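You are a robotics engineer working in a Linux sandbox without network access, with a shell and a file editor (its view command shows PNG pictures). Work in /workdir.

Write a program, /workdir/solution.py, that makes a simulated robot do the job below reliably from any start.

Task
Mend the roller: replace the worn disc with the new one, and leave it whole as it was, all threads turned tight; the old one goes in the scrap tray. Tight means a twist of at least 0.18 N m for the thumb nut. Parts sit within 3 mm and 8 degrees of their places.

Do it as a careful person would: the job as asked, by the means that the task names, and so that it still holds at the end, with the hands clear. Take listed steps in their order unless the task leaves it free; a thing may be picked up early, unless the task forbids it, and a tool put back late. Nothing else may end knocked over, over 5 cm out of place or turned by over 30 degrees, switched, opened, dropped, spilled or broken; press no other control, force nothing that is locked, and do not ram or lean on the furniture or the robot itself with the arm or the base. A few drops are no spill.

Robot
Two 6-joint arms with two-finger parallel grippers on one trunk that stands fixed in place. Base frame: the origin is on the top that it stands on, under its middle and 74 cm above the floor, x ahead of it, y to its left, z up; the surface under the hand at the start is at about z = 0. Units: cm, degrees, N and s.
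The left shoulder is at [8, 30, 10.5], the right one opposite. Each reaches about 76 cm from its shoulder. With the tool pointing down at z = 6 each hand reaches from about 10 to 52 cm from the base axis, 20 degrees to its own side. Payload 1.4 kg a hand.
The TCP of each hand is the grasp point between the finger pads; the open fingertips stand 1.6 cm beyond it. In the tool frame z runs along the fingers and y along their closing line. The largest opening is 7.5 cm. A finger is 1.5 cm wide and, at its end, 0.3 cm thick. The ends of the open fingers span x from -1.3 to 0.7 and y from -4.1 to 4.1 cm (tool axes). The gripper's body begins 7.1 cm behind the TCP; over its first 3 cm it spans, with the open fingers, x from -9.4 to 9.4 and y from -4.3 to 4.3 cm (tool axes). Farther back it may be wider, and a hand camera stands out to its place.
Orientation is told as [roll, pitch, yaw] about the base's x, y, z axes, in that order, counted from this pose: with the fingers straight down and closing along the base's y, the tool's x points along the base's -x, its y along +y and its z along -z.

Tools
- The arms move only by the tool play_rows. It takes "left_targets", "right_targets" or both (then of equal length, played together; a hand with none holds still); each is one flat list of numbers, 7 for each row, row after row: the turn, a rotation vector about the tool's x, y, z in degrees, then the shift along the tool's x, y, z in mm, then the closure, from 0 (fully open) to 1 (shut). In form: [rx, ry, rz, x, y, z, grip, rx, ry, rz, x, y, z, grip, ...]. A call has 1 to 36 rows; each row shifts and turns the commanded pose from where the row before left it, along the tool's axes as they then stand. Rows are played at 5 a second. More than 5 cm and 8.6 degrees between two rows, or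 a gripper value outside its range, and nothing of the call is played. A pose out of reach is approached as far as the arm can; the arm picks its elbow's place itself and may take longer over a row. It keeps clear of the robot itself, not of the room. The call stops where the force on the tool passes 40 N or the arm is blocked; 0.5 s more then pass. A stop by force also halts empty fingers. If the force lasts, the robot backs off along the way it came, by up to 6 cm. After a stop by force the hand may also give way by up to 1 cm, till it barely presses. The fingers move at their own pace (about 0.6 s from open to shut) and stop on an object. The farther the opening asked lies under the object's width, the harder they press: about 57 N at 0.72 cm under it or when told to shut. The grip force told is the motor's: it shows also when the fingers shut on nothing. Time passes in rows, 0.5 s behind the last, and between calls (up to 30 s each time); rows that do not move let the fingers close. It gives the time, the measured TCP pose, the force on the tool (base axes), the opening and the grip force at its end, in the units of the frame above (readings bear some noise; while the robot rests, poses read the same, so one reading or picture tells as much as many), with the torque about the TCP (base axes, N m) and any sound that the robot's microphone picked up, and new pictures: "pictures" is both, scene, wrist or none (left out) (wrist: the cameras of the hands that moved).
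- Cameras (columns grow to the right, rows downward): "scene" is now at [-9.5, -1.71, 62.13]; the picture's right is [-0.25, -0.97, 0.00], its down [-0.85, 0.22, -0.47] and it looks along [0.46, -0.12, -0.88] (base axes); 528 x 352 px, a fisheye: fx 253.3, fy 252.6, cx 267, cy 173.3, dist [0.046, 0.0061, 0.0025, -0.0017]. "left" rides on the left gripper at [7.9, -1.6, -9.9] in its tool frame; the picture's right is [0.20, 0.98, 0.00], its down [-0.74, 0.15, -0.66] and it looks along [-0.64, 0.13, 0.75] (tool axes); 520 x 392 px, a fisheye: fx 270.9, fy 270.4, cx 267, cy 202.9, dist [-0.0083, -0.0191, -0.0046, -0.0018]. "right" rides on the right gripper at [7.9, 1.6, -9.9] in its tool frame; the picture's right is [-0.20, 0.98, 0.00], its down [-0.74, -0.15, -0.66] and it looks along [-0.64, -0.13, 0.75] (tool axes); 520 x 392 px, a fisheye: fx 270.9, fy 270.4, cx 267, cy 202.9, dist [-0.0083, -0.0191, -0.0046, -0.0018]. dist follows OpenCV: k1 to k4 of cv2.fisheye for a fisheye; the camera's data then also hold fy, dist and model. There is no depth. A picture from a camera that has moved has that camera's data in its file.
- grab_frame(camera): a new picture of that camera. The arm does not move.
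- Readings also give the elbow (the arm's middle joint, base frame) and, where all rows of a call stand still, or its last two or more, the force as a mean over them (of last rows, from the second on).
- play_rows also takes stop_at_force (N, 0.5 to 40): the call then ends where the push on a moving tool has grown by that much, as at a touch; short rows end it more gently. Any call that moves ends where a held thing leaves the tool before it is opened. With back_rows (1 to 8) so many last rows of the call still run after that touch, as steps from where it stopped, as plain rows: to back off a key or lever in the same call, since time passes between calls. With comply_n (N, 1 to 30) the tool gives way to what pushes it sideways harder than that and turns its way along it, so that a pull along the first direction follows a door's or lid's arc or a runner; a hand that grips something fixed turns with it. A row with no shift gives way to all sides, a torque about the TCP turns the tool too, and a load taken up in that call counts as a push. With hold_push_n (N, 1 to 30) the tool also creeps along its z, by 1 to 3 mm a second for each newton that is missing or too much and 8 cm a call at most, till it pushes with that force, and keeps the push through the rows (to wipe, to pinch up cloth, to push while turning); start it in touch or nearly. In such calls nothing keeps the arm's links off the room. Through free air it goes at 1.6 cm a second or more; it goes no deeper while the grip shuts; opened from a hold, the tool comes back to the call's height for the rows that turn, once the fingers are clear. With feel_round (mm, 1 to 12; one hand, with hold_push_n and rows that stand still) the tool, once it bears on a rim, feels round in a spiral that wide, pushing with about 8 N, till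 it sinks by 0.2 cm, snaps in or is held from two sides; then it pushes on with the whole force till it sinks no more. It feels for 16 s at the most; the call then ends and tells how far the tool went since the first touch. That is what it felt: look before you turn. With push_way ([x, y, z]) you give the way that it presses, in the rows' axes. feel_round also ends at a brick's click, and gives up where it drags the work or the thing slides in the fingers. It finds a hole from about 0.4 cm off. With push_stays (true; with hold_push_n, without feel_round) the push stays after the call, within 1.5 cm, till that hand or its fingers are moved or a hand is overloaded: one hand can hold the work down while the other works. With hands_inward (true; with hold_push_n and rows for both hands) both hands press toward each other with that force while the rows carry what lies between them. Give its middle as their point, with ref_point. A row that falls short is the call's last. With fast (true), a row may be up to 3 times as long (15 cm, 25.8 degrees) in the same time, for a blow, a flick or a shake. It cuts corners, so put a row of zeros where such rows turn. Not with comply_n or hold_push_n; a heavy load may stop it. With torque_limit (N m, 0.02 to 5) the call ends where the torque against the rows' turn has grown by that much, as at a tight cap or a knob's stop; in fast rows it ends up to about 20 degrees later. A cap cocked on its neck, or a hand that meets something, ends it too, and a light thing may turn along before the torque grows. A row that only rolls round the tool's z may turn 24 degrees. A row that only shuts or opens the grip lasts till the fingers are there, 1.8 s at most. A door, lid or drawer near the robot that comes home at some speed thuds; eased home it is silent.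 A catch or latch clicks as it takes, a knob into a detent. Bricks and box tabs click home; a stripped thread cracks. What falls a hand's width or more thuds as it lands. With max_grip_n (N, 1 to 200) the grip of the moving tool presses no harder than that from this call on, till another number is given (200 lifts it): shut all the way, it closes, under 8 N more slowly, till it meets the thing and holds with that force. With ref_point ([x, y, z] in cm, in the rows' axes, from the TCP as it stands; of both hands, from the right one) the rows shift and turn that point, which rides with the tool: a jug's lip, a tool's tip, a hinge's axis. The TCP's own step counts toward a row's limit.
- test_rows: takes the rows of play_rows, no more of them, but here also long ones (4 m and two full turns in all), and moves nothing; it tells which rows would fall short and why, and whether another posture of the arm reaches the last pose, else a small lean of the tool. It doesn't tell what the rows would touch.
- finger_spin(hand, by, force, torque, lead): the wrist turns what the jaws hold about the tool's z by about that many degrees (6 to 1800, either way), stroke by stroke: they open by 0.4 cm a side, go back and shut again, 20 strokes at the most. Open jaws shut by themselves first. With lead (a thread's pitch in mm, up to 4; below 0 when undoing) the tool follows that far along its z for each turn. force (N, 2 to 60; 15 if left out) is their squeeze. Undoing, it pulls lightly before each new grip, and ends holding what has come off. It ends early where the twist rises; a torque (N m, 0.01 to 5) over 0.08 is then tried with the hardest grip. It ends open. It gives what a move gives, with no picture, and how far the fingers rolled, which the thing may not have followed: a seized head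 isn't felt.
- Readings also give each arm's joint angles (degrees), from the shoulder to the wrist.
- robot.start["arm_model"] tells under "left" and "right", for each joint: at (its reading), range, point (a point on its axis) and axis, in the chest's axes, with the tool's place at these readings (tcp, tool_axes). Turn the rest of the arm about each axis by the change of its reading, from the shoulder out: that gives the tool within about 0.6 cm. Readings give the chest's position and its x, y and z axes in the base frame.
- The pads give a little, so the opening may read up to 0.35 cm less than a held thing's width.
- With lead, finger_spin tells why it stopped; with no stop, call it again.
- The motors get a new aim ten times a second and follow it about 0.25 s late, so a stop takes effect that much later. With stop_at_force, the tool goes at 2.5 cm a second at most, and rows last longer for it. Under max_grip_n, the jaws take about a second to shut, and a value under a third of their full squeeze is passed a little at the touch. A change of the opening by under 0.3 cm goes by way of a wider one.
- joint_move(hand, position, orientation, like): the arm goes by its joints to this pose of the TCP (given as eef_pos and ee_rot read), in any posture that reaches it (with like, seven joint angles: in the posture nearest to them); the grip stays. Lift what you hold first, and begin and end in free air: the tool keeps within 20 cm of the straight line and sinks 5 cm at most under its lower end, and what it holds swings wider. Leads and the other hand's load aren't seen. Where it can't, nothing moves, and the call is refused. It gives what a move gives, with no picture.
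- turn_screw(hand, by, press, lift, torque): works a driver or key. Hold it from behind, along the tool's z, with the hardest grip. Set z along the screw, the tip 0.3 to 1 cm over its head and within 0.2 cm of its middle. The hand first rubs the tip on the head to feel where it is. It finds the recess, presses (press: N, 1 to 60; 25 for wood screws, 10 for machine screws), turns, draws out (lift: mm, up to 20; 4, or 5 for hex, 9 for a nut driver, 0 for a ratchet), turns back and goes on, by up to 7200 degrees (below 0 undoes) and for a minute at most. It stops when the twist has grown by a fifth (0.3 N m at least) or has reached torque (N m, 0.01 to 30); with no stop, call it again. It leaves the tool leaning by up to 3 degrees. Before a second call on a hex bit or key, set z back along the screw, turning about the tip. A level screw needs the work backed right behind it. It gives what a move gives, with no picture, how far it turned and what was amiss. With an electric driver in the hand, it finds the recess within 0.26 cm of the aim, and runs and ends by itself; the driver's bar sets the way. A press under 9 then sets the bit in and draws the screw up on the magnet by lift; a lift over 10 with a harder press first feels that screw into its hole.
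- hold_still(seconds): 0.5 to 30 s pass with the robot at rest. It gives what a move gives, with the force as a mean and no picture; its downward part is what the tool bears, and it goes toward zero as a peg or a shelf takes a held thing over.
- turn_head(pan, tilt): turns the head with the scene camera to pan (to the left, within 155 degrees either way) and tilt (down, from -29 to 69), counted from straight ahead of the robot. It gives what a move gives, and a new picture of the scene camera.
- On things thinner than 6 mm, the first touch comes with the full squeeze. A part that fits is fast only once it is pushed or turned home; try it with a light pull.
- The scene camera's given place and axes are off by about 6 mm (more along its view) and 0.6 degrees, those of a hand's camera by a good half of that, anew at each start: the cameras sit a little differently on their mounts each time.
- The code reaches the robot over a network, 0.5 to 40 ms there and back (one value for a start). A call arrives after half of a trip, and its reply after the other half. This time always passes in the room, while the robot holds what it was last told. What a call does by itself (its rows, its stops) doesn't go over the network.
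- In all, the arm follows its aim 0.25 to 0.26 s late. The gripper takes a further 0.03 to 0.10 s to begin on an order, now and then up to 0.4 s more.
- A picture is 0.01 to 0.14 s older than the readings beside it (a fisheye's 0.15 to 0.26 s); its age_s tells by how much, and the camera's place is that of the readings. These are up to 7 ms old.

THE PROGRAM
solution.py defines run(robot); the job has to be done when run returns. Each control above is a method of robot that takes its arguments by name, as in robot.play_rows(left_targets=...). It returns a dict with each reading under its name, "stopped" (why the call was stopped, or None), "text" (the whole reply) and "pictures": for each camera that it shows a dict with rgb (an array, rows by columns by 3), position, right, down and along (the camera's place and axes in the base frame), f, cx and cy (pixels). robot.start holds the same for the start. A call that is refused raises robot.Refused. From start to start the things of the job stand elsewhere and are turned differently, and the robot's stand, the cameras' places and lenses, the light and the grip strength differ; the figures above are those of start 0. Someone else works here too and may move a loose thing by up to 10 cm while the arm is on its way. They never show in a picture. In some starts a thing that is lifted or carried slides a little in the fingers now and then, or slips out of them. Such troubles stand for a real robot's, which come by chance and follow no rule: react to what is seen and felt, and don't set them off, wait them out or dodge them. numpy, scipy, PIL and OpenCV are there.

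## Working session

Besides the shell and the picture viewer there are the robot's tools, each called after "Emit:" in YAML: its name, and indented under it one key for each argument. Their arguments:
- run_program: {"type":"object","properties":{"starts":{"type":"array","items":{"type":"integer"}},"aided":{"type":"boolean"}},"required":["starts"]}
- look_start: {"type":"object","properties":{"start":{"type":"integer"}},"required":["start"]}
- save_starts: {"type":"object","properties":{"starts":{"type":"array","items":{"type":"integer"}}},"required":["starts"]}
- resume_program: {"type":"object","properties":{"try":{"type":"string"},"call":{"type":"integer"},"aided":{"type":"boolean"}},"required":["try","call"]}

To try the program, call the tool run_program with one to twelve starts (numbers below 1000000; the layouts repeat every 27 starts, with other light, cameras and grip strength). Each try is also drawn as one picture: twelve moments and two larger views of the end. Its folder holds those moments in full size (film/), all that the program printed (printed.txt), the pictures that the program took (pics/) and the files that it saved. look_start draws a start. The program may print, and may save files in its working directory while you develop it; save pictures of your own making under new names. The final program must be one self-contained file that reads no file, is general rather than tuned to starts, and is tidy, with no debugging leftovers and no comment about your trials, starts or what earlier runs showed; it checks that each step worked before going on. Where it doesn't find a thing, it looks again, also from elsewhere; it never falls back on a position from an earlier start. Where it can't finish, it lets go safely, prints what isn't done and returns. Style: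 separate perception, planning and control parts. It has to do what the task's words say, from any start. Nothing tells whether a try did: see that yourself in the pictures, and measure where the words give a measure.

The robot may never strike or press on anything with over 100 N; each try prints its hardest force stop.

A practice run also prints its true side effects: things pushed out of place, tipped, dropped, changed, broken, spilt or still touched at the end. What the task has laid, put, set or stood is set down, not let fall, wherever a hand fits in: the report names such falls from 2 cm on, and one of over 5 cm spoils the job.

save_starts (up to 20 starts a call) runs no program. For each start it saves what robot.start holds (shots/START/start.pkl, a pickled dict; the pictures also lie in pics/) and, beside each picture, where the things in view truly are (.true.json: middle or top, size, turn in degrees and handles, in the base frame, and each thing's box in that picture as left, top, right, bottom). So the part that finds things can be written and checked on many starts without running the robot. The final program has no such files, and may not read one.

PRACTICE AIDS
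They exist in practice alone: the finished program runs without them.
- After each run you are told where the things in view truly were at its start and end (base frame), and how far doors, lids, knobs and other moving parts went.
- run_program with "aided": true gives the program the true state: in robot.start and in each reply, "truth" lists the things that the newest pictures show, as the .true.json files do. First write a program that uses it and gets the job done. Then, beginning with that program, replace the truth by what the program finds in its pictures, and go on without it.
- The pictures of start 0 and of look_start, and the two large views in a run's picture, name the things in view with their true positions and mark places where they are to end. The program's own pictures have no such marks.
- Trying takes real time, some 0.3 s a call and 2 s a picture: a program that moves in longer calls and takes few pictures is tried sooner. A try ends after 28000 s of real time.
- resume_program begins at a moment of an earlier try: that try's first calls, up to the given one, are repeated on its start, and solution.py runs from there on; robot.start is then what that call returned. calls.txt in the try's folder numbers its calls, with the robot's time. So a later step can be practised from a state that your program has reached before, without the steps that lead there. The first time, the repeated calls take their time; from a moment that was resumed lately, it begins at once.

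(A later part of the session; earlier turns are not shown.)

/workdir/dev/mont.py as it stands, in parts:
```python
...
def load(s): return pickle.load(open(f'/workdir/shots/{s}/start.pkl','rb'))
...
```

View /workdir/dev/m1.png

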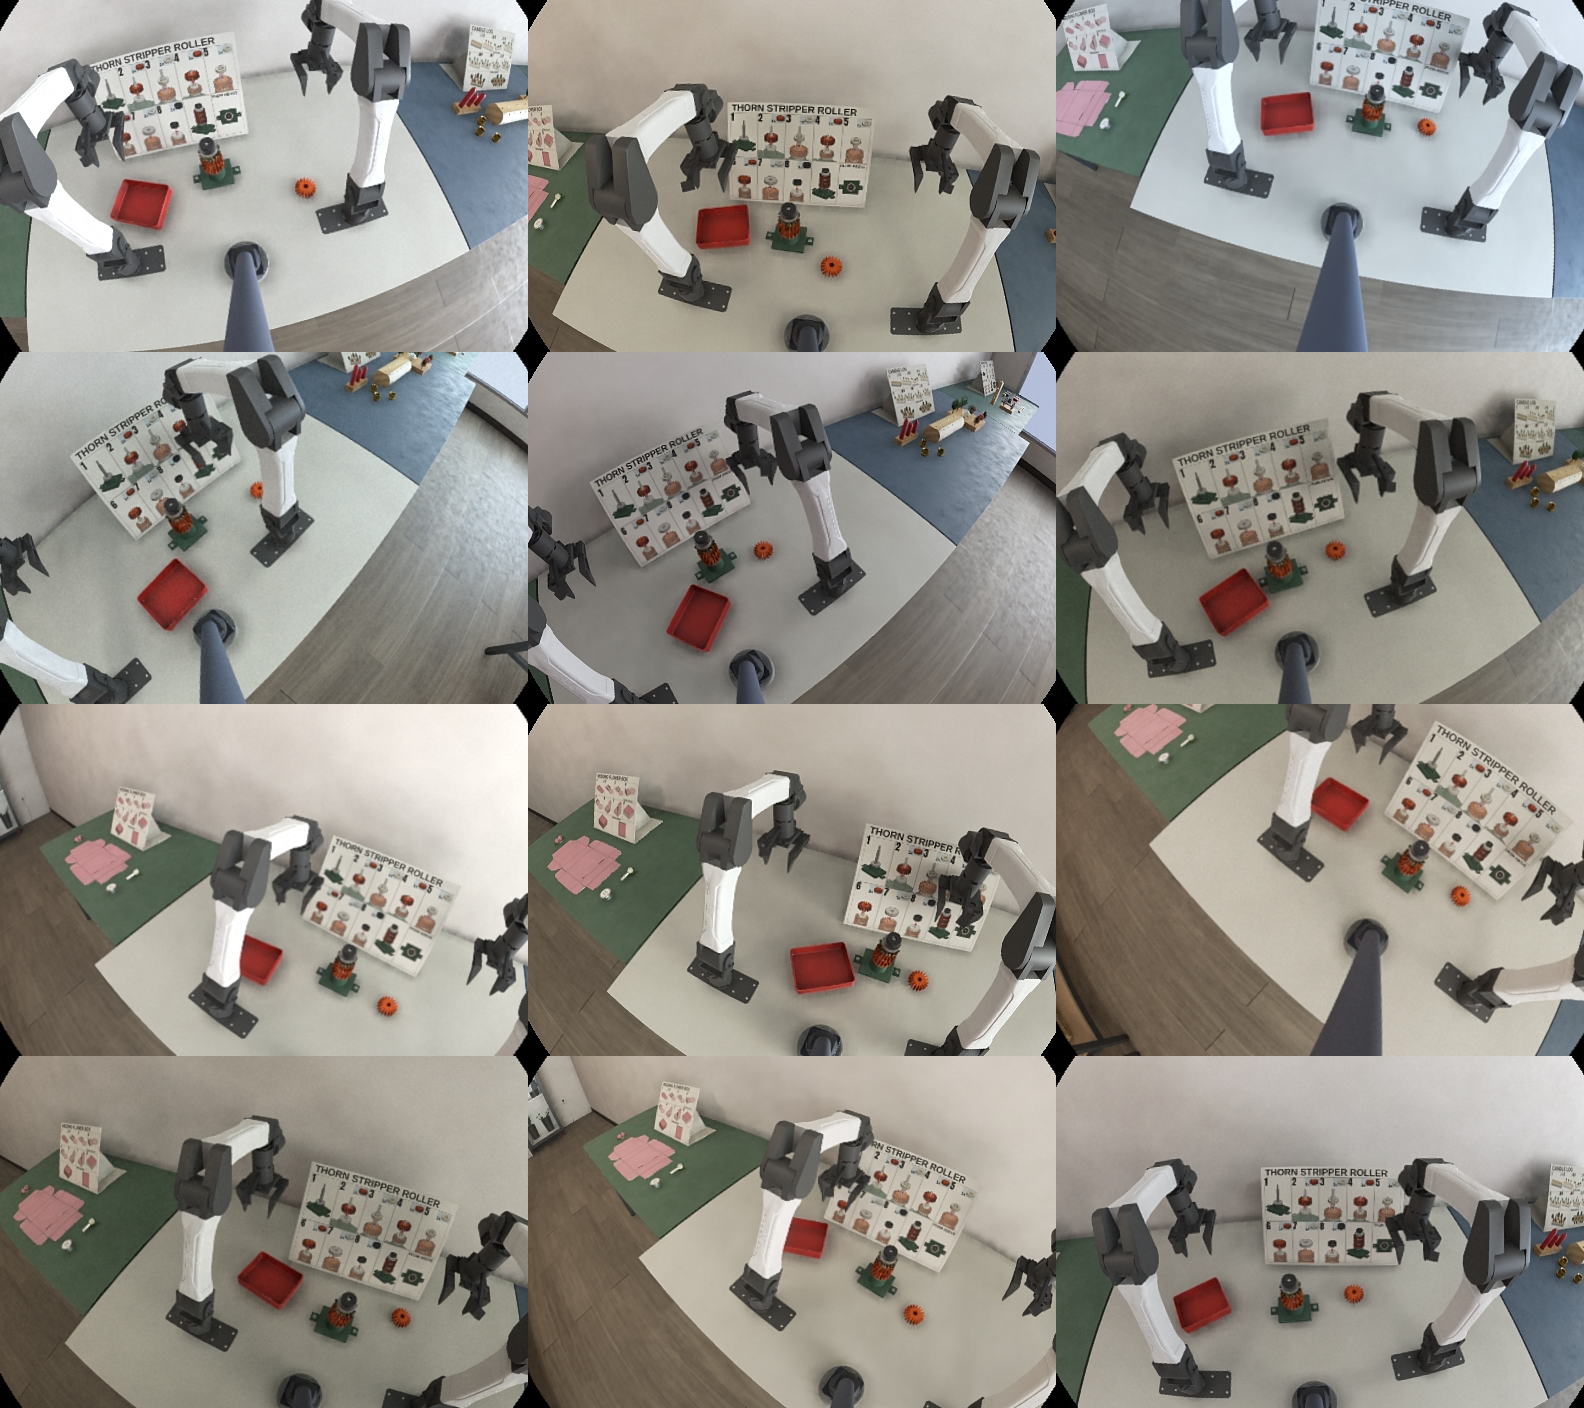

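View /workdir/dev/m2.png

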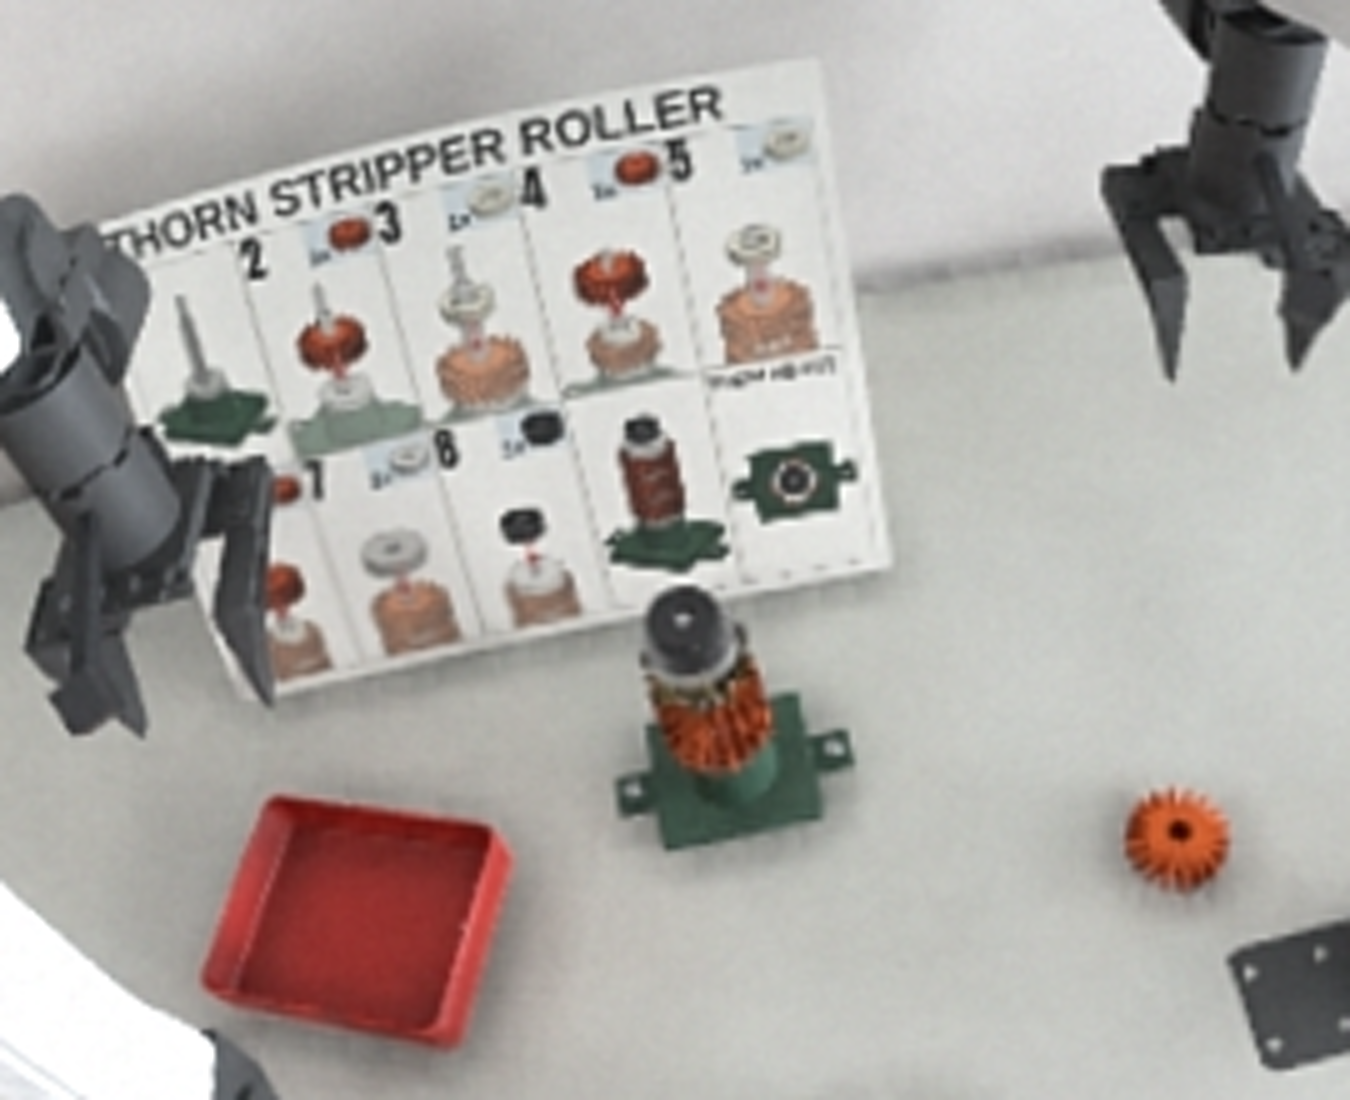

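```bash
cd /workdir; cat > dev/kin.py <<'E'
import numpy as np,pickle
from scipy.spatial.transform import Rotation as Rot
DOWN=np.diag([-1.,1,-1])
def rpy(r): return Rot.from_euler('xyz',r,degrees=True).as_matrix()@DOWN
class Kin:
    def __init__(s,start,side):
        m=start['arm_model'][side]
        keep=[i for i,a in enumerate(m['axis']) if np.linalg.norm(a)>.5]
        s.keep=keep
        c=np.array(start['chest position'])
        s.q0=np.array(m['at'])[keep]; s.rng=np.array(m['range'])[keep]
        s.pt=np.array(m['point'])[keep]+c; s.ax=np.array(m['axis'])[keep]
        s.ax/=np.linalg.norm(s.ax,axis=1)[:,None]
        s.p0=np.array(m['tcp'])+c; s.R0=Rot.from_matrix(np.array(m['tool_axes']).T).as_matrix()
    def fk(s,q,full=False):
        R=np.eye(3);t=np.zeros(3);A=[];P=[]
        for i in range(6):
            a=R@s.ax[i];p=R@s.pt[i]+t;A.append(a);P.append(p)
            Q=Rot.from_rotvec(a*np.radians(q[i]-s.q0[i])).as_matrix()
            R=Q@R;t=Q@(t-p)+p
        if full: return R@s.p0+t,R@s.R0,np.array(A),np.array(P)
        return R@s.p0+t,R@s.R0
    def ik(s,p,R,q=None):
        q=s.q0.copy() if q is None else np.array(q,float)
        for _ in range(60):
            pp,RR,A,P=s.fk(q,True)
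            e=np.r_[p-pp,20*Rot.from_matrix(R@RR.T).as_rotvec()]
            if np.linalg.norm(e)<1e-3:break
            J=np.vstack([np.cross(A,pp-P).T,20*A.T])
            d=np.degrees(np.linalg.solve(J.T@J+.5*np.eye(6),J.T@e))
            q+=d*min(1,20/np.abs(d).max())
        return q,np.linalg.norm(e)
if __name__=='__main__':
    np.set_printoptions(precision=1,suppress=True,linewidth=200)
    st=pickle.load(open('/workdir/shots/0/start.pkl','rb'))
    for side in('left','right'):
        K=Kin(st,side)
        for xy in [(21,-2),(26,3),(31,8),(31,-7),(26,-12),(31,-2)]:
            az=np.degrees(np.arctan2(xy[1]-K.pt[0][1],xy[0]-6))
            print(side,xy,'az %.0f r %.1f'%(az,np.hypot(xy[1]-K.pt[0][1],xy[0]-6)))
            for z in (15,19):
                print('   z',z,' '.join('%d:%.0f'%(dy,K.ik(np.r_[xy,z],rpy([0,0,az+dy]))[0][3]) for dy in(-110,-90,-60,-30,0,30,60,90,110)))
E
python3 dev/kin.py
```

```text
left (21, -2) az -65 r 35.3
   z 15 -110:83 -90:84 -60:87 -30:88 0:89 30:88 60:86 90:84 110:83
   z 19 -110:93 -90:95 -60:97 -30:100 0:101 30:100 60:97 90:95 110:93
left (26, 3) az -53 r 33.6
   z 15 -110:82 -90:83 -60:85 -30:86 0:87 30:86 60:85 90:83 110:82
   z 19 -110:92 -90:93 -60:95 -30:97 0:98 30:97 60:95 90:93 110:92
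left (31, 8) az -41 r 33.3
   z 15 -110:82 -90:83 -60:85 -30:86 0:86 30:86 60:84 90:83 110:82
   z 19 -110:92 -90:93 -60:95 -30:97 0:97 30:97 60:95 90:93 110:92
left (31, -7) az -56 r 44.7
   z 15 -110:97 -90:106 -60:110 -30:109 0:110 30:111 60:111 90:106 110:97
   z 19 -110:110 -90:115 -60:115 -30:115 0:115 30:116 60:117 90:111 110:106
left (26, -12) az -65 r 46.5
   z 15 -110:110 -90:104 -60:104 -30:104 0:103 30:103 60:103 90:101 110:110
   z 19 -110:108 -90:110 -60:109 -30:109 0:109 30:110 60:111 90:108 110:116
left (31, -2) az -52 r 40.6
   z 15 -110:89 -90:91 -60:96 -30:102 0:108 30:102 60:96 90:91 110:89
   z 19 -110:100 -90:105 -60:117 -30:119 0:119 30:120 60:117 90:105 110:100
right (21, -2) az 62 r 31.8
   z 15 -110:82 -90:82 -60:83 -30:84 0:85 30:84 60:83 90:82 110:82
   z 19 -110:91 -90:92 -60:93 -30:95 0:95 30:95 60:93 90:92 110:91
right (26, 3) az 59 r 38.6
   z 15 -110:86 -90:88 -60:91 -30:95 0:96 30:95 60:91 90:88 110:86
   z 19 -110:97 -90:99 -60:105 -30:117 0:122 30:113 60:105 90:99 110:97
right (31, 8) az 57 r 45.5
   z 15 -110:101 -90:105 -60:105 -30:96 0:95 30:96 60:114 90:112 110:101
   z 19 -110:111 -90:118 -60:104 -30:104 0:103 30:102 60:103 90:102 110:117
right (31, -7) az 43 r 34.0
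   z 15 -110:82 -90:83 -60:85 -30:87 0:87 30:87 60:85 90:83 110:82
   z 19 -110:92 -90:93 -60:96 -30:98 0:99 30:98 60:96 90:93 110:92
right (26, -12) az 42 r 26.9
   z 15 -110:81 -90:81 -60:81 -30:82 0:82 30:82 60:81 90:81 110:81
   z 19 -110:90 -90:90 -60:91 -30:91 0:91 30:91 60:91 90:90 110:90
right (31, -2) az 48 r 37.5
   z 15 -110:85 -90:87 -60:89 -30:92 0:93 30:92 60:89 90:87 110:85
   z 19 -110:95 -90:98 -60:102 -30:107 0:112 30:107 60:102 90:98 110:95
```

```bash
cd /workdir; cat > dev/lib0.py <<'E'
import numpy as np,pickle
from scipy.spatial.transform import Rotation as Rot
np.set_printoptions(precision=2,suppress=True,linewidth=200)
DOWN=np.diag([-1.,1,-1])
def rpy(r): return Rot.from_euler('xyz',r,degrees=True).as_matrix()@DOWN
def torpy(R): return Rot.from_matrix(R@DOWN).as_euler('xyz',degrees=True)
LOG=[]
def log(tag,r):
    LOG.append((tag,dict(r)))
def dump(): pickle.dump(LOG,open('log.pkl','wb'))
class Arm:
    def __init__(s,robot,side):
        s.robot=robot;s.side=side;s.grip=0.;s.take(robot.start);s.cp=s.p.copy();s.cR=s.R.copy()
        s.base=np.array(robot.start['arm_model'][side]['point'][0][:2])
    def take(s,r):
        s.r=r;s.p=np.array(r[s.side+'_eef_pos']);s.R=rpy(r[s.side+'_ee_rot']);s.q=np.array(r[s.side+'_joint angles'])
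    def az(s,xy): return np.degrees(np.arctan2(xy[1]-s.base[1],xy[0]-s.base[0]))
    def show(s,tag):
        r=s.r;print(tag,'t%.1f'%r['time'],'cmd',s.cp,torpy(s.cR),'read',s.p,torpy(s.R),'q',s.q,'F',r[s.side+'_ft_force'],'T',r[s.side+'_wrist_torque'],'w',r[s.side+'_width'],r[s.side+'_grasp_force'],r['stopped'])
    def go(s,p=None,R=None,grip=None,step=3.,turn=8,hold=0,tag='',**kw):
        p=s.cp if p is None else np.array(p,float);R=s.cR if R is None else R
        if grip is not None:s.grip=grip
        rv=Rot.from_matrix(s.cR.T@R).as_rotvec()
        n=int(max(1,np.ceil(np.linalg.norm(p-s.cp)/step),np.ceil(np.degrees(np.linalg.norm(rv))/turn)))
        rows=[];Q=s.cR.copy();dp=(p-s.cp)/n
        for i in range(n):
            rows+=list(np.degrees(rv/n))+list(10*Q.T@dp)+[s.grip];Q=Q@Rot.from_rotvec(rv/n).as_matrix()
        rows+=[0,0,0,0,0,0,s.grip]*hold
        r=s.robot.play_rows(**{s.side+'_targets':[float(x) for x in rows]},**kw)
        s.cp=p.copy();s.cR=R.copy();s.take(r);s.show(s.side+' '+tag);r['cmd']=(s.side,s.cp.copy(),s.cR.copy());log(tag,r);return r
E
cat > dev/e1.py <<'E'
def run(robot):
    log('start',robot.start)
    L=Arm(robot,'left');R=Arm(robot,'right')
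    print(robot.start.get('truth'))
    for i in range(3): r=R.go(tag='zero')
    print(r['text']);print(r.keys())
    rol=np.array([26,3.]);disc=np.array([15.9,-19.4])
    R.go([30,-25,16],rpy([0,-15,10]),tag='up')
    a=R.az(rol);u=np.array([np.cos(np.radians(a)),np.sin(np.radians(a))])
    r=R.go(np.r_[rol-6*u,20],rpy([0,-20,a]),tag='v1',hold=2,pictures='wrist');print(r['text'])
    R.go(np.r_[rol,19],rpy([0,-25,a]),tag='v2',hold=2,pictures='both')
    for i in range(6): R.go(R.cp+[.1,0,0],tag='x+')
    for i in range(8): R.go(R.cp+[-.1,0,0],tag='x-')
    for i in range(6): R.go(R.cp+[0,0,.1],tag='z+')
    for i in range(8): R.go(R.cp+[0,0,-.1],tag='z-')
    R.go(np.r_[rol,16.5],rpy([0,-25,a]),tag='v3',hold=2,pictures='wrist')
    R.go(np.r_[rol-8*u,19],rpy([0,-20,a]),tag='back')
    R.go(np.r_[rol-8*u,12],rpy([0,-20,a]),tag='v4',hold=2,pictures='wrist')
    a=R.az(disc);u=np.array([np.cos(np.radians(a)),np.sin(np.radians(a))])
    R.go(np.r_[disc+6*u,8],rpy([0,0,a]),tag='d1',hold=2,pictures='wrist')
    R.go(np.r_[disc+1*u,5],rpy([0,30,a]),tag='d2',hold=2,pictures='wrist')
    R.go(np.r_[disc,5],rpy([0,-15,a]),tag='d3',hold=2,pictures='wrist')
    a=L.az(rol);u=np.array([np.cos(np.radians(a)),np.sin(np.radians(a))])
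    L.go([28,15,18],rpy([0,-30,-10]),tag='leaf',hold=2,pictures='wrist')
    L.go(np.r_[rol,19],rpy([0,-14,a]),tag='l1',hold=2,pictures='wrist')
    L.go(np.r_[rol+4*u,18.5],rpy([0,-14,a]),tag='l2',hold=2,pictures='both')
    dump()
E
cat dev/lib0.py dev/e1.py > solution.py
```

```text
(no output)
```

Emit:
run_program:
  starts: [0]
  aided: true

```text
start 0: the program ran to its end; ended at 43 s after 43 calls; force stops 0; side effects: none; picture: runs/003_start0/film.png
truly, at the start (base frame, cm): disc middle [26.0, 3.0, 6.0], turned -90.0 degrees; disc middle [26.0, 3.0, 8.8], turned -90.0 degrees; disc middle [15.9, -19.4, 1.0], turned 29.0 degrees; end flange middle [26.0, 3.0, 13.1], turned -90.0 degrees; thumb nut middle [26.0, 3.0, 14.5], turned -90.0 degrees; worn disc middle [26.0, 3.0, 11.6], turned -90.0 degrees; roll scrap top [21.2, 24.8, 0.4], turned -111.0 degrees; scrap tray middle [21.2, 24.8, 1.8], turned -111.0 degrees; roller leaflet middle [47.8, 12.3, 13.3], turned -91.0 degrees
truly, at the end (base frame, cm): disc middle [26.0, 3.0, 6.0], turned -90.0 degrees; disc middle [26.0, 3.0, 8.8], turned -90.0 degrees; nylon spacer middle [26.0, 3.0, 10.2], turned -90.0 degrees; disc middle [15.9, -19.4, 1.0], turned 29.0 degrees; end flange middle [26.0, 3.0, 13.1], turned -90.0 degrees; thumb nut middle [26.0, 3.0, 14.5], turned -90.0 degrees; worn disc middle [26.0, 3.0, 11.6], turned -90.0 degrees; roll scrap top [21.2, 24.8, 0.4], turned -111.0 degrees; roller leaflet middle [47.8, 12.3, 13.3], turned -91.0 degrees; scrap tray middle [21.2, 24.8, 1.8], turned -111.0 degrees
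.   0.2] F [1.2, 1.3, 1.2] T [0.0, 0.0, -0.01] w 7.51 0.0 None
right z- t26.7 cmd [25.8  3.  19. ] [  0.   -25.    58.78] read [25.75  2.97 18.93] [  0.1 -24.7  58.7] q [59.  13.2  0.  75.9 66.2 90.   0.3] F [1.3, 1.0, 0.5] T [-0.04, 0.02, 0.01] w 7.51 0.0 None
right z- t27.4 cmd [25.8  3.  18.9] [  0.   -25.    58.78] read [25.8   2.96 18.8 ] [  0.1 -24.6  58.7] q [59.  13.1  0.  76.2 66.  90.   0.2] F [0.3, 0.3, 0.5] T [-0.04, 0.0, -0.05] w 7.51 0.1 None
right z- t28.1 cmd [25.8  3.  18.8] [  0.   -25.    58.78] read [25.8   2.96 18.79] [  0.1 -24.6  58.7] q [59.  13.1  0.  76.2 66.  90.   0.3] F [0.5, 0.1, 0.3] T [0.04, -0.04, 0.03] w 7.51 0.1 None
right v3 t29.3 cmd [26.   3.  16.5] [  0.   -25.    58.78] read [25.91  3.08 16.46] [  0.1 -24.6  58.6] q [58.9 12.4  0.  82.6 60.4 90.   0.3] F [0.9, 0.3, 0.2] T [-0.02, 0.03, 0.0] w 7.51 0.1 None
right back t30.4 cmd [21.85 -3.84 19.  ] [ -0.   -20.    58.78] read [22.04 -3.56 18.99] [  0.  -20.4  58.8] q [58.7  0.4  0.  89.3 69.9 90.  -0.1] F [0.6, 0.4, -0.9] T [0.02, 0.03, 0.01] w 7.51 0.1 None
right v4 t31.9 cmd [21.85 -3.84 12.  ] [ -0.   -20.    58.78] read [21.81 -3.79 12.07] [  0.  -19.9  58.7] q [ 58.9  -1.4   0.  106.8  54.7  90.1   0.2] F [0.4, 0.6, 0.0] T [-0.05, 0.0, 0.02] w 7.51 0.0 None
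right d1 t33.9 cmd [ 20.   -15.02   8.  ] [ 0.    0.   46.96] read [ 19.87 -14.9    8.02] [ 0.  -0.1 47. ] q [ 47.3  -4.1   0.  118.8  65.2  90.    0.3] F [-0.6, 1.2, -0.4] T [0.01, 0.02, -0.01] w 7.51 0.1 None
right d2 t35.6 cmd [ 16.58 -18.67   5.  ] [-0.   30.   46.96] read [ 16.56 -18.67   5.02] [ 0.  29.6 47.1] q [ 47.   15.6   0.  117.1  76.9  90.   -0.1] F [-0.8, -0.3, 0.6] T [0.01, 0.0, 0.0] w 7.51 0.1 None
right d3 t37.1 cmd [ 15.9 -19.4   5. ] [  0.   -15.    46.96] read [ 16.25 -19.03   5.12] [ 0.   2.1 46.8] q [ 46.9 -12.8   0.  133.3  61.6  90.    0.1] F [0.2, -0.1, 0.3] T [-0.03, 0.0, -0.03] w 7.51 0.0 None
left leaf t39.3 cmd [28. 15. 18.] [ -0. -30. -10.] read [27.95 15.08 17.93] [ -0.  -29.7  -9.9] q [ 38.9 -16.2   0.  107.8  61.9 103.9  25.7] F [0.0, -0.1, 0.6] T [0.02, -0.01, -0.03] w 7.51 0.0 None
left l1 t41.4 cmd [26.  3. 19.] [  0.   -14.   -53.47] read [26.11  3.06 18.97] [  0.1 -14.5 -53.1] q [53.3 12.3  0.  75.2 78.  90.1  0.2] F [-0.6, 1.4, -1.0] T [0.02, -0.03, -0.05] w 7.51 0.0 None
left l2 t42.8 cmd [28.38 -0.21 18.5 ] [  0.   -14.   -53.47] read [28.43 -0.09 18.49] [  0.1 -14.4 -53.3] q [53.3 22.   0.  63.6 80.1 90.1  0. ] F [-1.2, 0.6, -0.1] T [-0.07, -0.01, 0.0] w 7.51 0.2 None
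```

```bash
cd /workdir; ls runs/003_start0 runs/003_start0/pics; sed -n 2,75p runs/003_start0/printed.txt | cut -c1-330 | sed 's/cmd//; s/ w 7.51.*//' | grep -v '^truth'
```

```text
runs/003_start0:
calls.txt
film
film.png
log.pkl
pics
printed.txt
solution.py

runs/003_start0/pics:
000_left.json
000_left.png
000_right.json
000_right.png
000_scene.json
000_scene.png
005_right.json
005_right.png
007_right.json
007_right.png
007_scene.json
007_scene.png
040_right.json
040_right.png
042_right.json
042_right.png
043_right.json
043_right.png
045_right.json
045_right.png
046_right.json
046_right.png
047_left.json
047_left.png
049_left.json
049_left.png
050_left.json
050_left.png
050_scene.json
050_scene.png
right zero t0.7  [ 39.64 -29.68  12.16] [0.3 1.6 0. ] read [ 39.64 -29.66  12.16] [0.3 1.5 0.1] q [ 0.4 25.9  0.  73.7 81.9 89.7  0.3] F [-0.4, -0.6, -0.2] T [-0.01, 0.01, 0.01]
right zero t1.5  [ 39.64 -29.68  12.16] [0.3 1.6 0. ] read [ 39.64 -29.66  12.16] [0.3 1.5 0.1] q [ 0.4 25.9  0.  73.7 81.9 89.7  0.3] F [0.0, 0.0, -0.8] T [-0.01, -0.05, 0.03]
right zero t2.2  [ 39.64 -29.68  12.16] [0.3 1.6 0. ] read [ 39.64 -29.66  12.16] [0.3 1.5 0.1] q [ 0.4 25.9  0.  73.7 81.9 89.7  0.3] F [0.3, -0.3, 0.6] T [0.0, 0.02, -0.03]
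time: 2.2
left_eef_pos: [30.67, 29.69, 11.89]
left_ee_rot: [-0.2, 0.1, 0.0]
left_ft_force: [0.4, -0.1, 0.5]
left_mean force: [0.01, 0.0, -0.12]
left_wrist_torque: [-0.01, 0.03, 0.03]
left_width: 7.51
left_grasp_force: 0.0
left_joint angles: [0.5, 4.1, 0.0, 101.7, 74.2, 89.8, 0.4]
left_elbow: [9.9, 30.01, 36.8]
right_eef_pos: [39.64, -29.66, 12.16]
right_ee_rot: [0.3, 1.5, 0.1]
right_ft_force: [0.3, -0.3, 0.6]
right_mean force: [-0.01, -0.12, -0.07]
right_wrist_torque: [0.0, 0.02, -0.03]
right_width: 7.51
right_grasp_force: 0.1
right_joint angles: [0.4, 25.9, 0.0, 73.7, 81.9, 89.7, 0.3]
right_elbow: [19.48, -29.9, 34.28]
right joints allow a turn about the tool's z of: [120.0, -120.0]
chest position: [-0.02, -0.0, 10.5]
chest axes: [[1.0, 0.0, 0.0], [0.0, 1.0, 0.0], [0.0, 0.0, 1.0]]
head pan, tilt: [-14.7, 61.9]
dict_keys(['stopped', 'text', 'time', 'left_eef_pos', 'left_ee_rot', 'left_ft_force', 'left_mean force', 'left_wrist_torque', 'left_width', 'left_grasp_force', 'left_joint angles', 'left_elbow', 'right_eef_pos', 'right_ee_rot', 'right_ft_force', 'right_mean force', 'right_wrist_torque', 'right_width', 'right_grasp_force', 'right
right up t3.5  [ 30. -25.  16.] [ -0. -15.  10.] read [ 30.12 -25.12  15.97] [  0.2 -14.8   9.9] q [ 11.3  -9.2   0.  104.3  70.1  90.1   1.3] F [0.5, 0.7, 0.3] T [0.03, 0.0, 0.0]
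right v1 t6.2  [22.89 -2.13 20.  ] [ -0.   -20.    58.78] read [22.87 -2.26 20.08] [ -0.1 -20.2  58.5] q [58.7  4.8  0.  82.1 73.  90.2  0.3] F [0.2, -0.9, -0.4] T [0.0, -0.01, 0.04]
time: 6.2
left_eef_pos: [30.67, 29.69, 11.89]
left_ee_rot: [-0.2, 0.1, 0.0]
left_ft_force: [0.4, -0.1, 0.2]
left_mean force: [0.13, 0.06, 0.23]
left_wrist_torque: [-0.03, 0.01, -0.01]
left_width: 7.51
left_grasp_force: 0.0
left_joint angles: [0.5, 4.1, 0.0, 101.7, 74.2, 89.8, 0.4]
left_elbow: [9.9, 30.01, 36.8]
right_eef_pos: [22.87, -2.26, 20.08]
right_ee_rot: [-0.1, -20.2, 58.5]
right_ft_force: [0.2, -0.9, -0.4]
right_mean force: [-0.69, -0.57, -0.87]
right_wrist_torque: [0.0, -0.01, 0.04]
right_width: 7.51
right_grasp_force: 0.1
right_joint angles: [58.7, 4.8, 0.0, 82.1, 73.0, 90.2, 0.3]
right_elbow: [8.21, -26.41, 36.77]
right joints allow a turn about the tool's z of: [120.0, -120.0]
chest position: [-0.02, -0.0, 10.5]
chest axes: [[1.0, 0.0, 0.0], [0.0, 1.0, 0.0], [0.0, 0.0, 1.0]]
head pan, tilt: [-14.7, 61.9]
right v2 t7.8  [26.  3. 19.] [  0.   -25.    58.78] read [25.89  2.8  19.14] [  0.  -24.8  58.6] q [58.8 13.   0.  75.7 66.5 90.1  0.1] F [-0.4, -0.6, -0.2] T [-0.02, 0.02, -0.02]
right x+ t8.5  [26.1  3.  19. ] [  0.   -25.    58.78] read [25.94  2.79 19.12] [  0.  -24.8  58.6] q [58.7 13.1  0.  75.6 66.5 90.1  0.1] F [-0.5, -0.8, -0.9] T [0.01, -0.01, -0.01]
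right x+ t9.2  [26.2  3.  19. ] [  0.   -25.    58.78] read [26.06  2.85 19.1 ] [  0.  -24.8  58.6] q [58.6 13.3  0.  75.4 66.5 90.   0. ] F [-0.6, 1.1, 0.3] T [0.01, 0.01, -0.01]
right x+ t10.0  [26.3  3.  19. ] [  0.   -25.    58.78] read [26.17  2.82 19.05] [ -0.1 -24.7  58.6] q [58.5 13.4  0.  75.4 66.5 90.  -0.1] F [-0.2, -0.5, -0.3] T [0.01, -0.03, -0.05]
right x+ t10.7  [26.4  3.  19. ] [  0.   -25.    58.78] read [26.26  2.79 19.07] [ -0.1 -24.7  58.6] q [58.3 13.4  0.  75.4 66.5 90.  -0.3] F [-0.7, -1.0, -0.6] T [-0.01, 0.0, 0.0]
right x+ t11.4  [26.5  3.  19. ] [  0.   -25.    58.78] read [26.39  2.85 19.02] [ -0.1 -24.7  58.6] q [58.2 13.6  0.  75.1 66.5 90.  -0.4] F [-1.2, -1.3, -1.4] T [-0.05, -0.02, 0.0]
right x+ t12.2  [26.6  3.  19. ] [  0.   -25.    58.78] read [26.47  2.77 19.  ] [ -0.1 -24.7  58.6] q [58.  13.7  0.  75.1 66.5 89.9 -0.5] F [0.0, -0.8, -0.4] T [0.01, -0.01, -0.01]
right x- t12.9  [26.5  3.  19. ] [  0.   -25.    58.78] read [26.35  2.84 19.03] [ -0.2 -24.7  58.8] q [58.2 13.6  0.  75.1 66.5 89.9 -0.5] F [-0.3, 0.1, -0.5] T [-0.01, -0.04, 0.01]
right x- t13.6  [26.4  3.  19. ] [  0.   -25.    58.78] read [26.35  2.85 19.04] [ -0.2 -24.7  58.8] q [58.2 13.6  0.  75.1 66.5 89.9 -0.5] F [0.5, -0.8, -0.4] T [0.0, -0.01, -0.05]
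right x- t14.3  [26.3  3.  19. ] [  0.   -25.    58.78] read [26.32  2.86 19.04] [ -0.2 -24.8  58.8] q [58.3 13.6  0.  75.1 66.5 89.9 -0.5] F [1.2, 0.3, 0.1] T [0.02, -0.01, 0.04]
right x- t15.1  [26.2  3.  19. ] [  0.   -25.    58.78] read [26.25  2.89 19.03] [ -0.1 -24.7  58.8] q [58.4 13.6  0.  75.2 66.5 89.9 -0.4] F [0.7, 0.0, -0.1] T [-0.03, 0.0, -0.02]
right x- t15.8  [26.1  3.  19. ] [  0.   -25.    58.78] read [26.14  2.96 18.99] [ -0.1 -24.7  58.8] q [58.5 13.6  0.  75.2 66.5 90.  -0.2] F [0.7, 0.5, 0.7] T [0.01, -0.03, -0.03]
right x- t16.5  [26.  3. 19.] [  0.   -25.    58.78] read [26.05  2.94 18.89] [  0.  -24.6  58.8] q [58.7 13.5  0.  75.6 66.3 90.  -0.1] F [1.0, 0.9, 0.7] T [0.0, 0.0, 0.03]
right x- t17.2  [25.9  3.  19. ] [  0.   -25.    58.78] read [25.94  2.95 18.88] [  0.  -24.6  58.8] q [58.8 13.3  0.  75.8 66.2 90.   0. ] F [0.7, 0.2, 1.1] T [0.03, -0.01, 0.03]
right x- t18.0  [25.8  3.  19. ] [  0.   -25.    58.78] read [25.83  3.   18.93] [  0.1 -24.7  58.8] q [59.  13.3  0.  75.8 66.3 90.   0.1] F [0.7, 1.2, 0.5] T [-0.03, -0.05, 0.0]
right z+ t18.7  [25.8  3.  19.1] [  0.   -25.    58.78] read [25.82  3.   18.93] [  0.1 -24.7  58.8] q [59.  13.3  0.  75.8 66.3 90.   0.1] F [0.2, -0.5, 0.5] T [0.01, 0.01, 0.03]
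right z+ t19.4  [25.8  3.  19.2] [  0.   -25.    58.78] read [25.8   2.98 18.94] [  0.1 -24.6  58.8] q [59.  13.3  0.  75.7 66.4 90.   0.1] F [-0.2, 0.2, -0.1] T [0.0, 0.0, 0.01]
right z+ t20.1  [25.8  3.  19.3] [  0.   -25.    58.78] read [25.81  2.96 19.06] [  0.1 -24.7  58.8] q [59.  13.3  0.  75.5 66.6 90.   0.1] F [0.9, -0.3, -0.1] T [0.01, -0.04, 0.03]
right z+ t20.9  [25.8  3.  19.4] [  0.   -25.    58.78] read [25.85  2.96 19.27] [  0.1 -24.8  58.8] q [58.9 13.3  0.  75.  66.8 90.   0.1] F [-0.3, 0.0, -0.9] T [-0.02, 0.01, 0.0]
right z+ t21.6  [25.8  3.  19.5] [  0.   -25.    58.78] read [25.82  2.98 19.27] [  0.1 -24.8  58.8] q [59.  13.3  0.  75.  66.8 90.   0.2] F [-0.5, 0.0, -0.9] T [0.03, 0.01, -0.01]
right z+ t22.3  [25.8  3.  19.6] [  0.   -25.    58.78] read [25.8   2.98 19.37] [  0.1 -24.9  58.8] q [59.  13.3  0.  74.8 67.1 90.   0.2] F [0.2, 0.3, -1.0] T [-0.01, 0.03, 0.04]
right z- t23.1  [25.8  3.  19.5] [  0.   -25.    58.78] read [25.83  2.96 19.37] [  0.1 -24.9  58.8] q [58.9 13.3  0.  74.8 67.  90.   0.2] F [0.1, 0.6, 0.4] T [-0.01, 0.01, 0.03]
```

```bash
cd /workdir; cat > dev/vw.py <<'E'
import pickle,numpy as np,cv2,sys
def grid(ims,nc):
    h=max(i.shape[0] for i in ims);w=max(i.shape[1] for i in ims)
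    ims=[np.pad(i,((0,h-i.shape[0]),(0,w-i.shape[1]),(0,0))) for i in ims]
    while len(ims)%nc: ims.append(ims[0]*0)
    return np.vstack([np.hstack(ims[i:i+nc]) for i in range(0,len(ims),nc)])
def lab(im,t):
    im=np.ascontiguousarray(im).copy();cv2.putText(im,t,(4,14),0,.5,(0,0,0),3);cv2.putText(im,t,(4,14),0,.5,(255,255,0),1);return im
def save(im,n='m1'): cv2.imwrite(f'/workdir/dev/{n}.png',im[:,:,::-1])
if __name__=='__main__':
    L=pickle.load(open(sys.argv[1]+'/log.pkl','rb'))
    ims=[]
    for tag,r in L[1:]:
        for c,p in (r.get('pictures') or {}).items():
            if c!='scene': ims.append(lab(p['rgb'][::-1,::-1],tag+' '+c))
    save(grid(ims,3))
E
python3 dev/vw.py runs/003_start0
```

```text
(no output)
```

View /workdir/dev/m1.png

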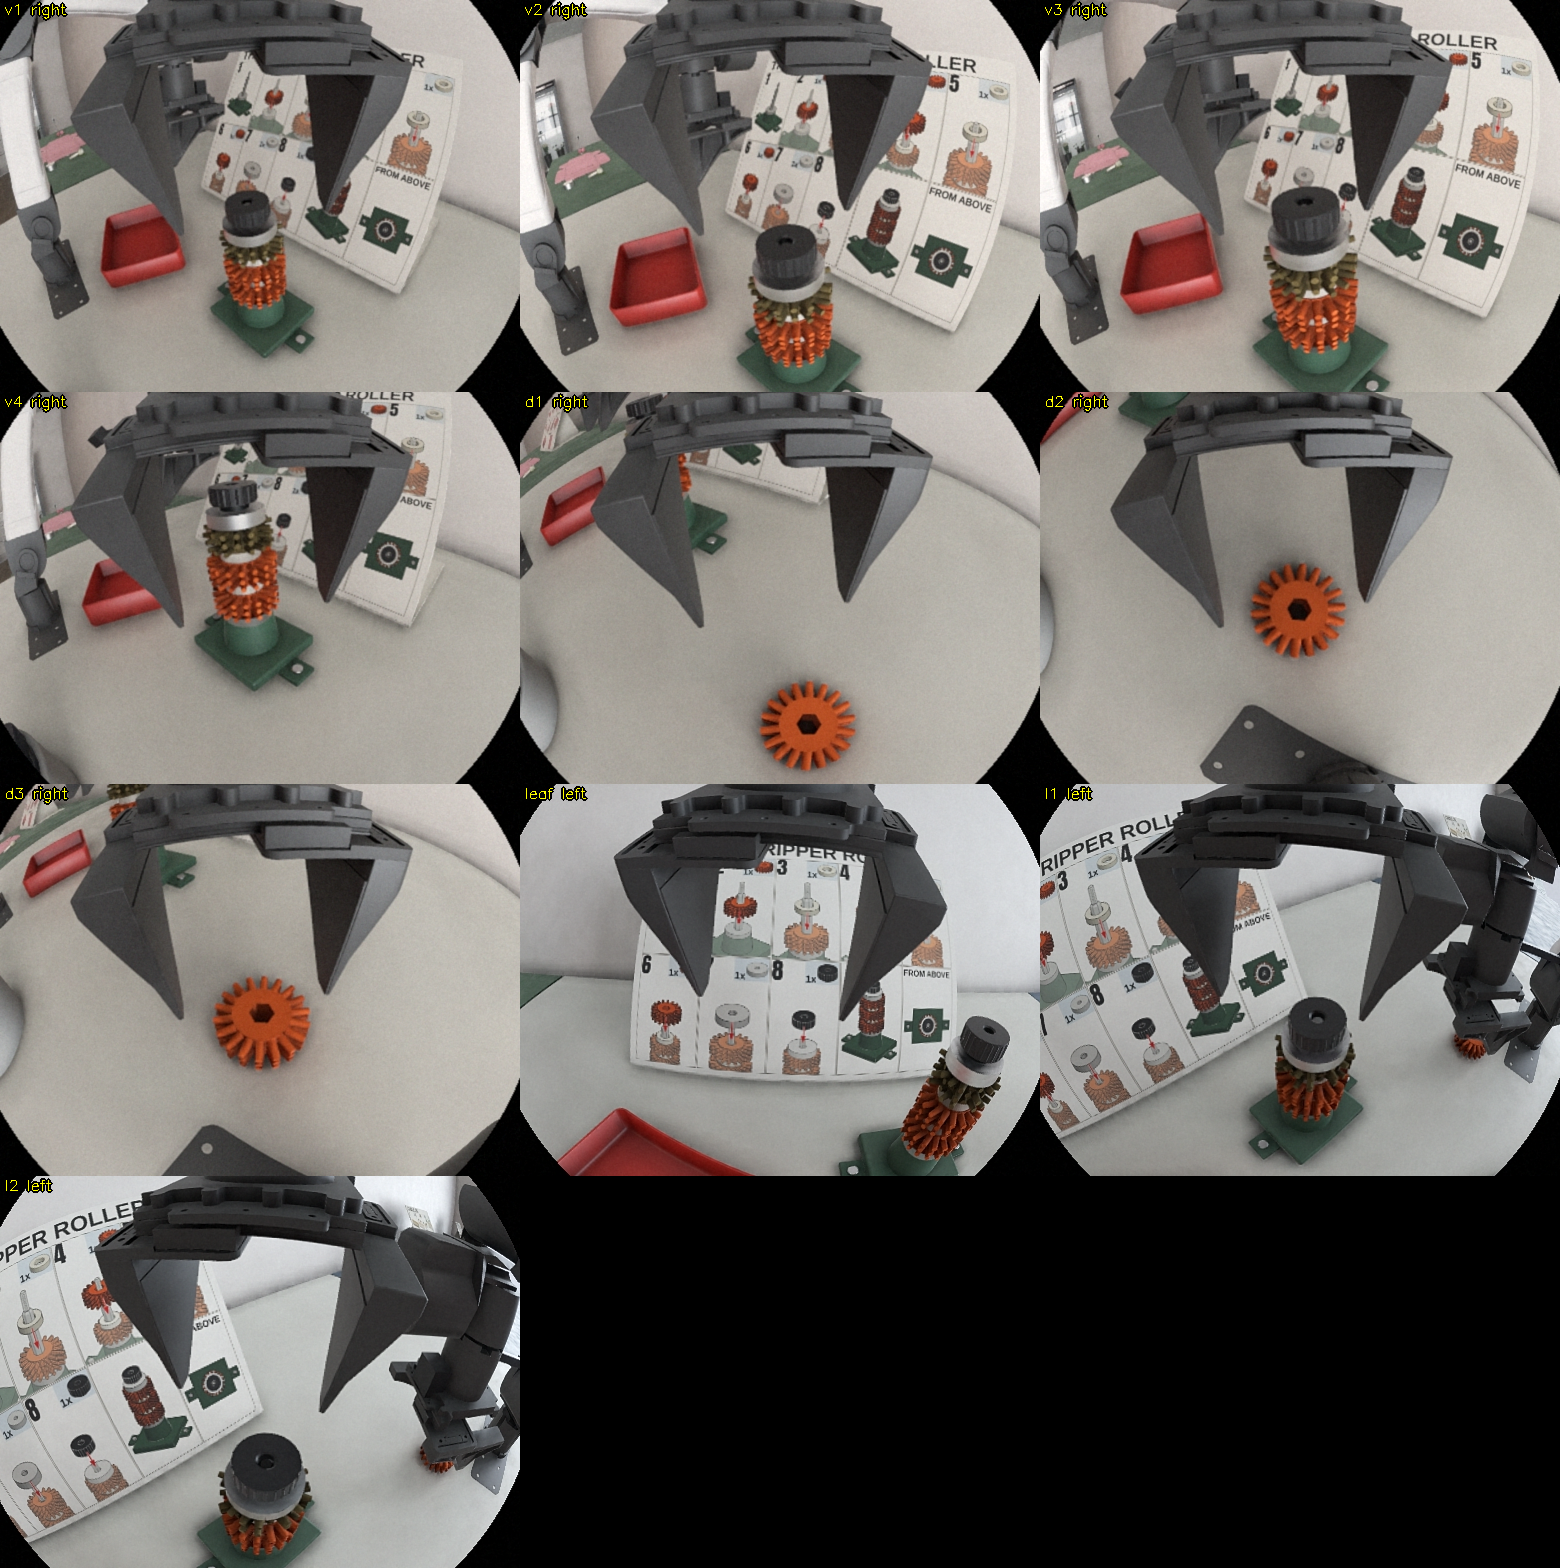

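```bash
cd /workdir; cat > dev/z1.py <<'E'
import sys;sys.path.insert(0,'/workdir/dev')
from vw import *
L=dict(pickle.load(open('runs/003_start0/log.pkl','rb')))
def crop(tag,c,x,y,w=65,h=85,z=4):
    im=L[tag]['pictures'][c]['rgb'][::-1,::-1]
    im=np.pad(im,((200,200),(200,200),(0,0)))
    return cv2.resize(im[200+y-h:200+y+h,200+x-w:200+x+w],None,fx=z,fy=z,interpolation=cv2.INTER_CUBIC)
save(grid([crop('v3','right',270,260),crop('v4','right',240,165),crop('d2','right',258,218),crop('l2','left',265,310),crop('l2','left',70,200),crop('l2','left',70,290)],3))
E
python3 dev/z1.py; cat runs/003_start0/calls.txt | tail -5 | cut -c1-200
```

```text
39 35.6 s play_rows
40 37.1 s play_rows
41 39.3 s play_rows
42 41.4 s play_rows
43 42.8 s play_rows
```

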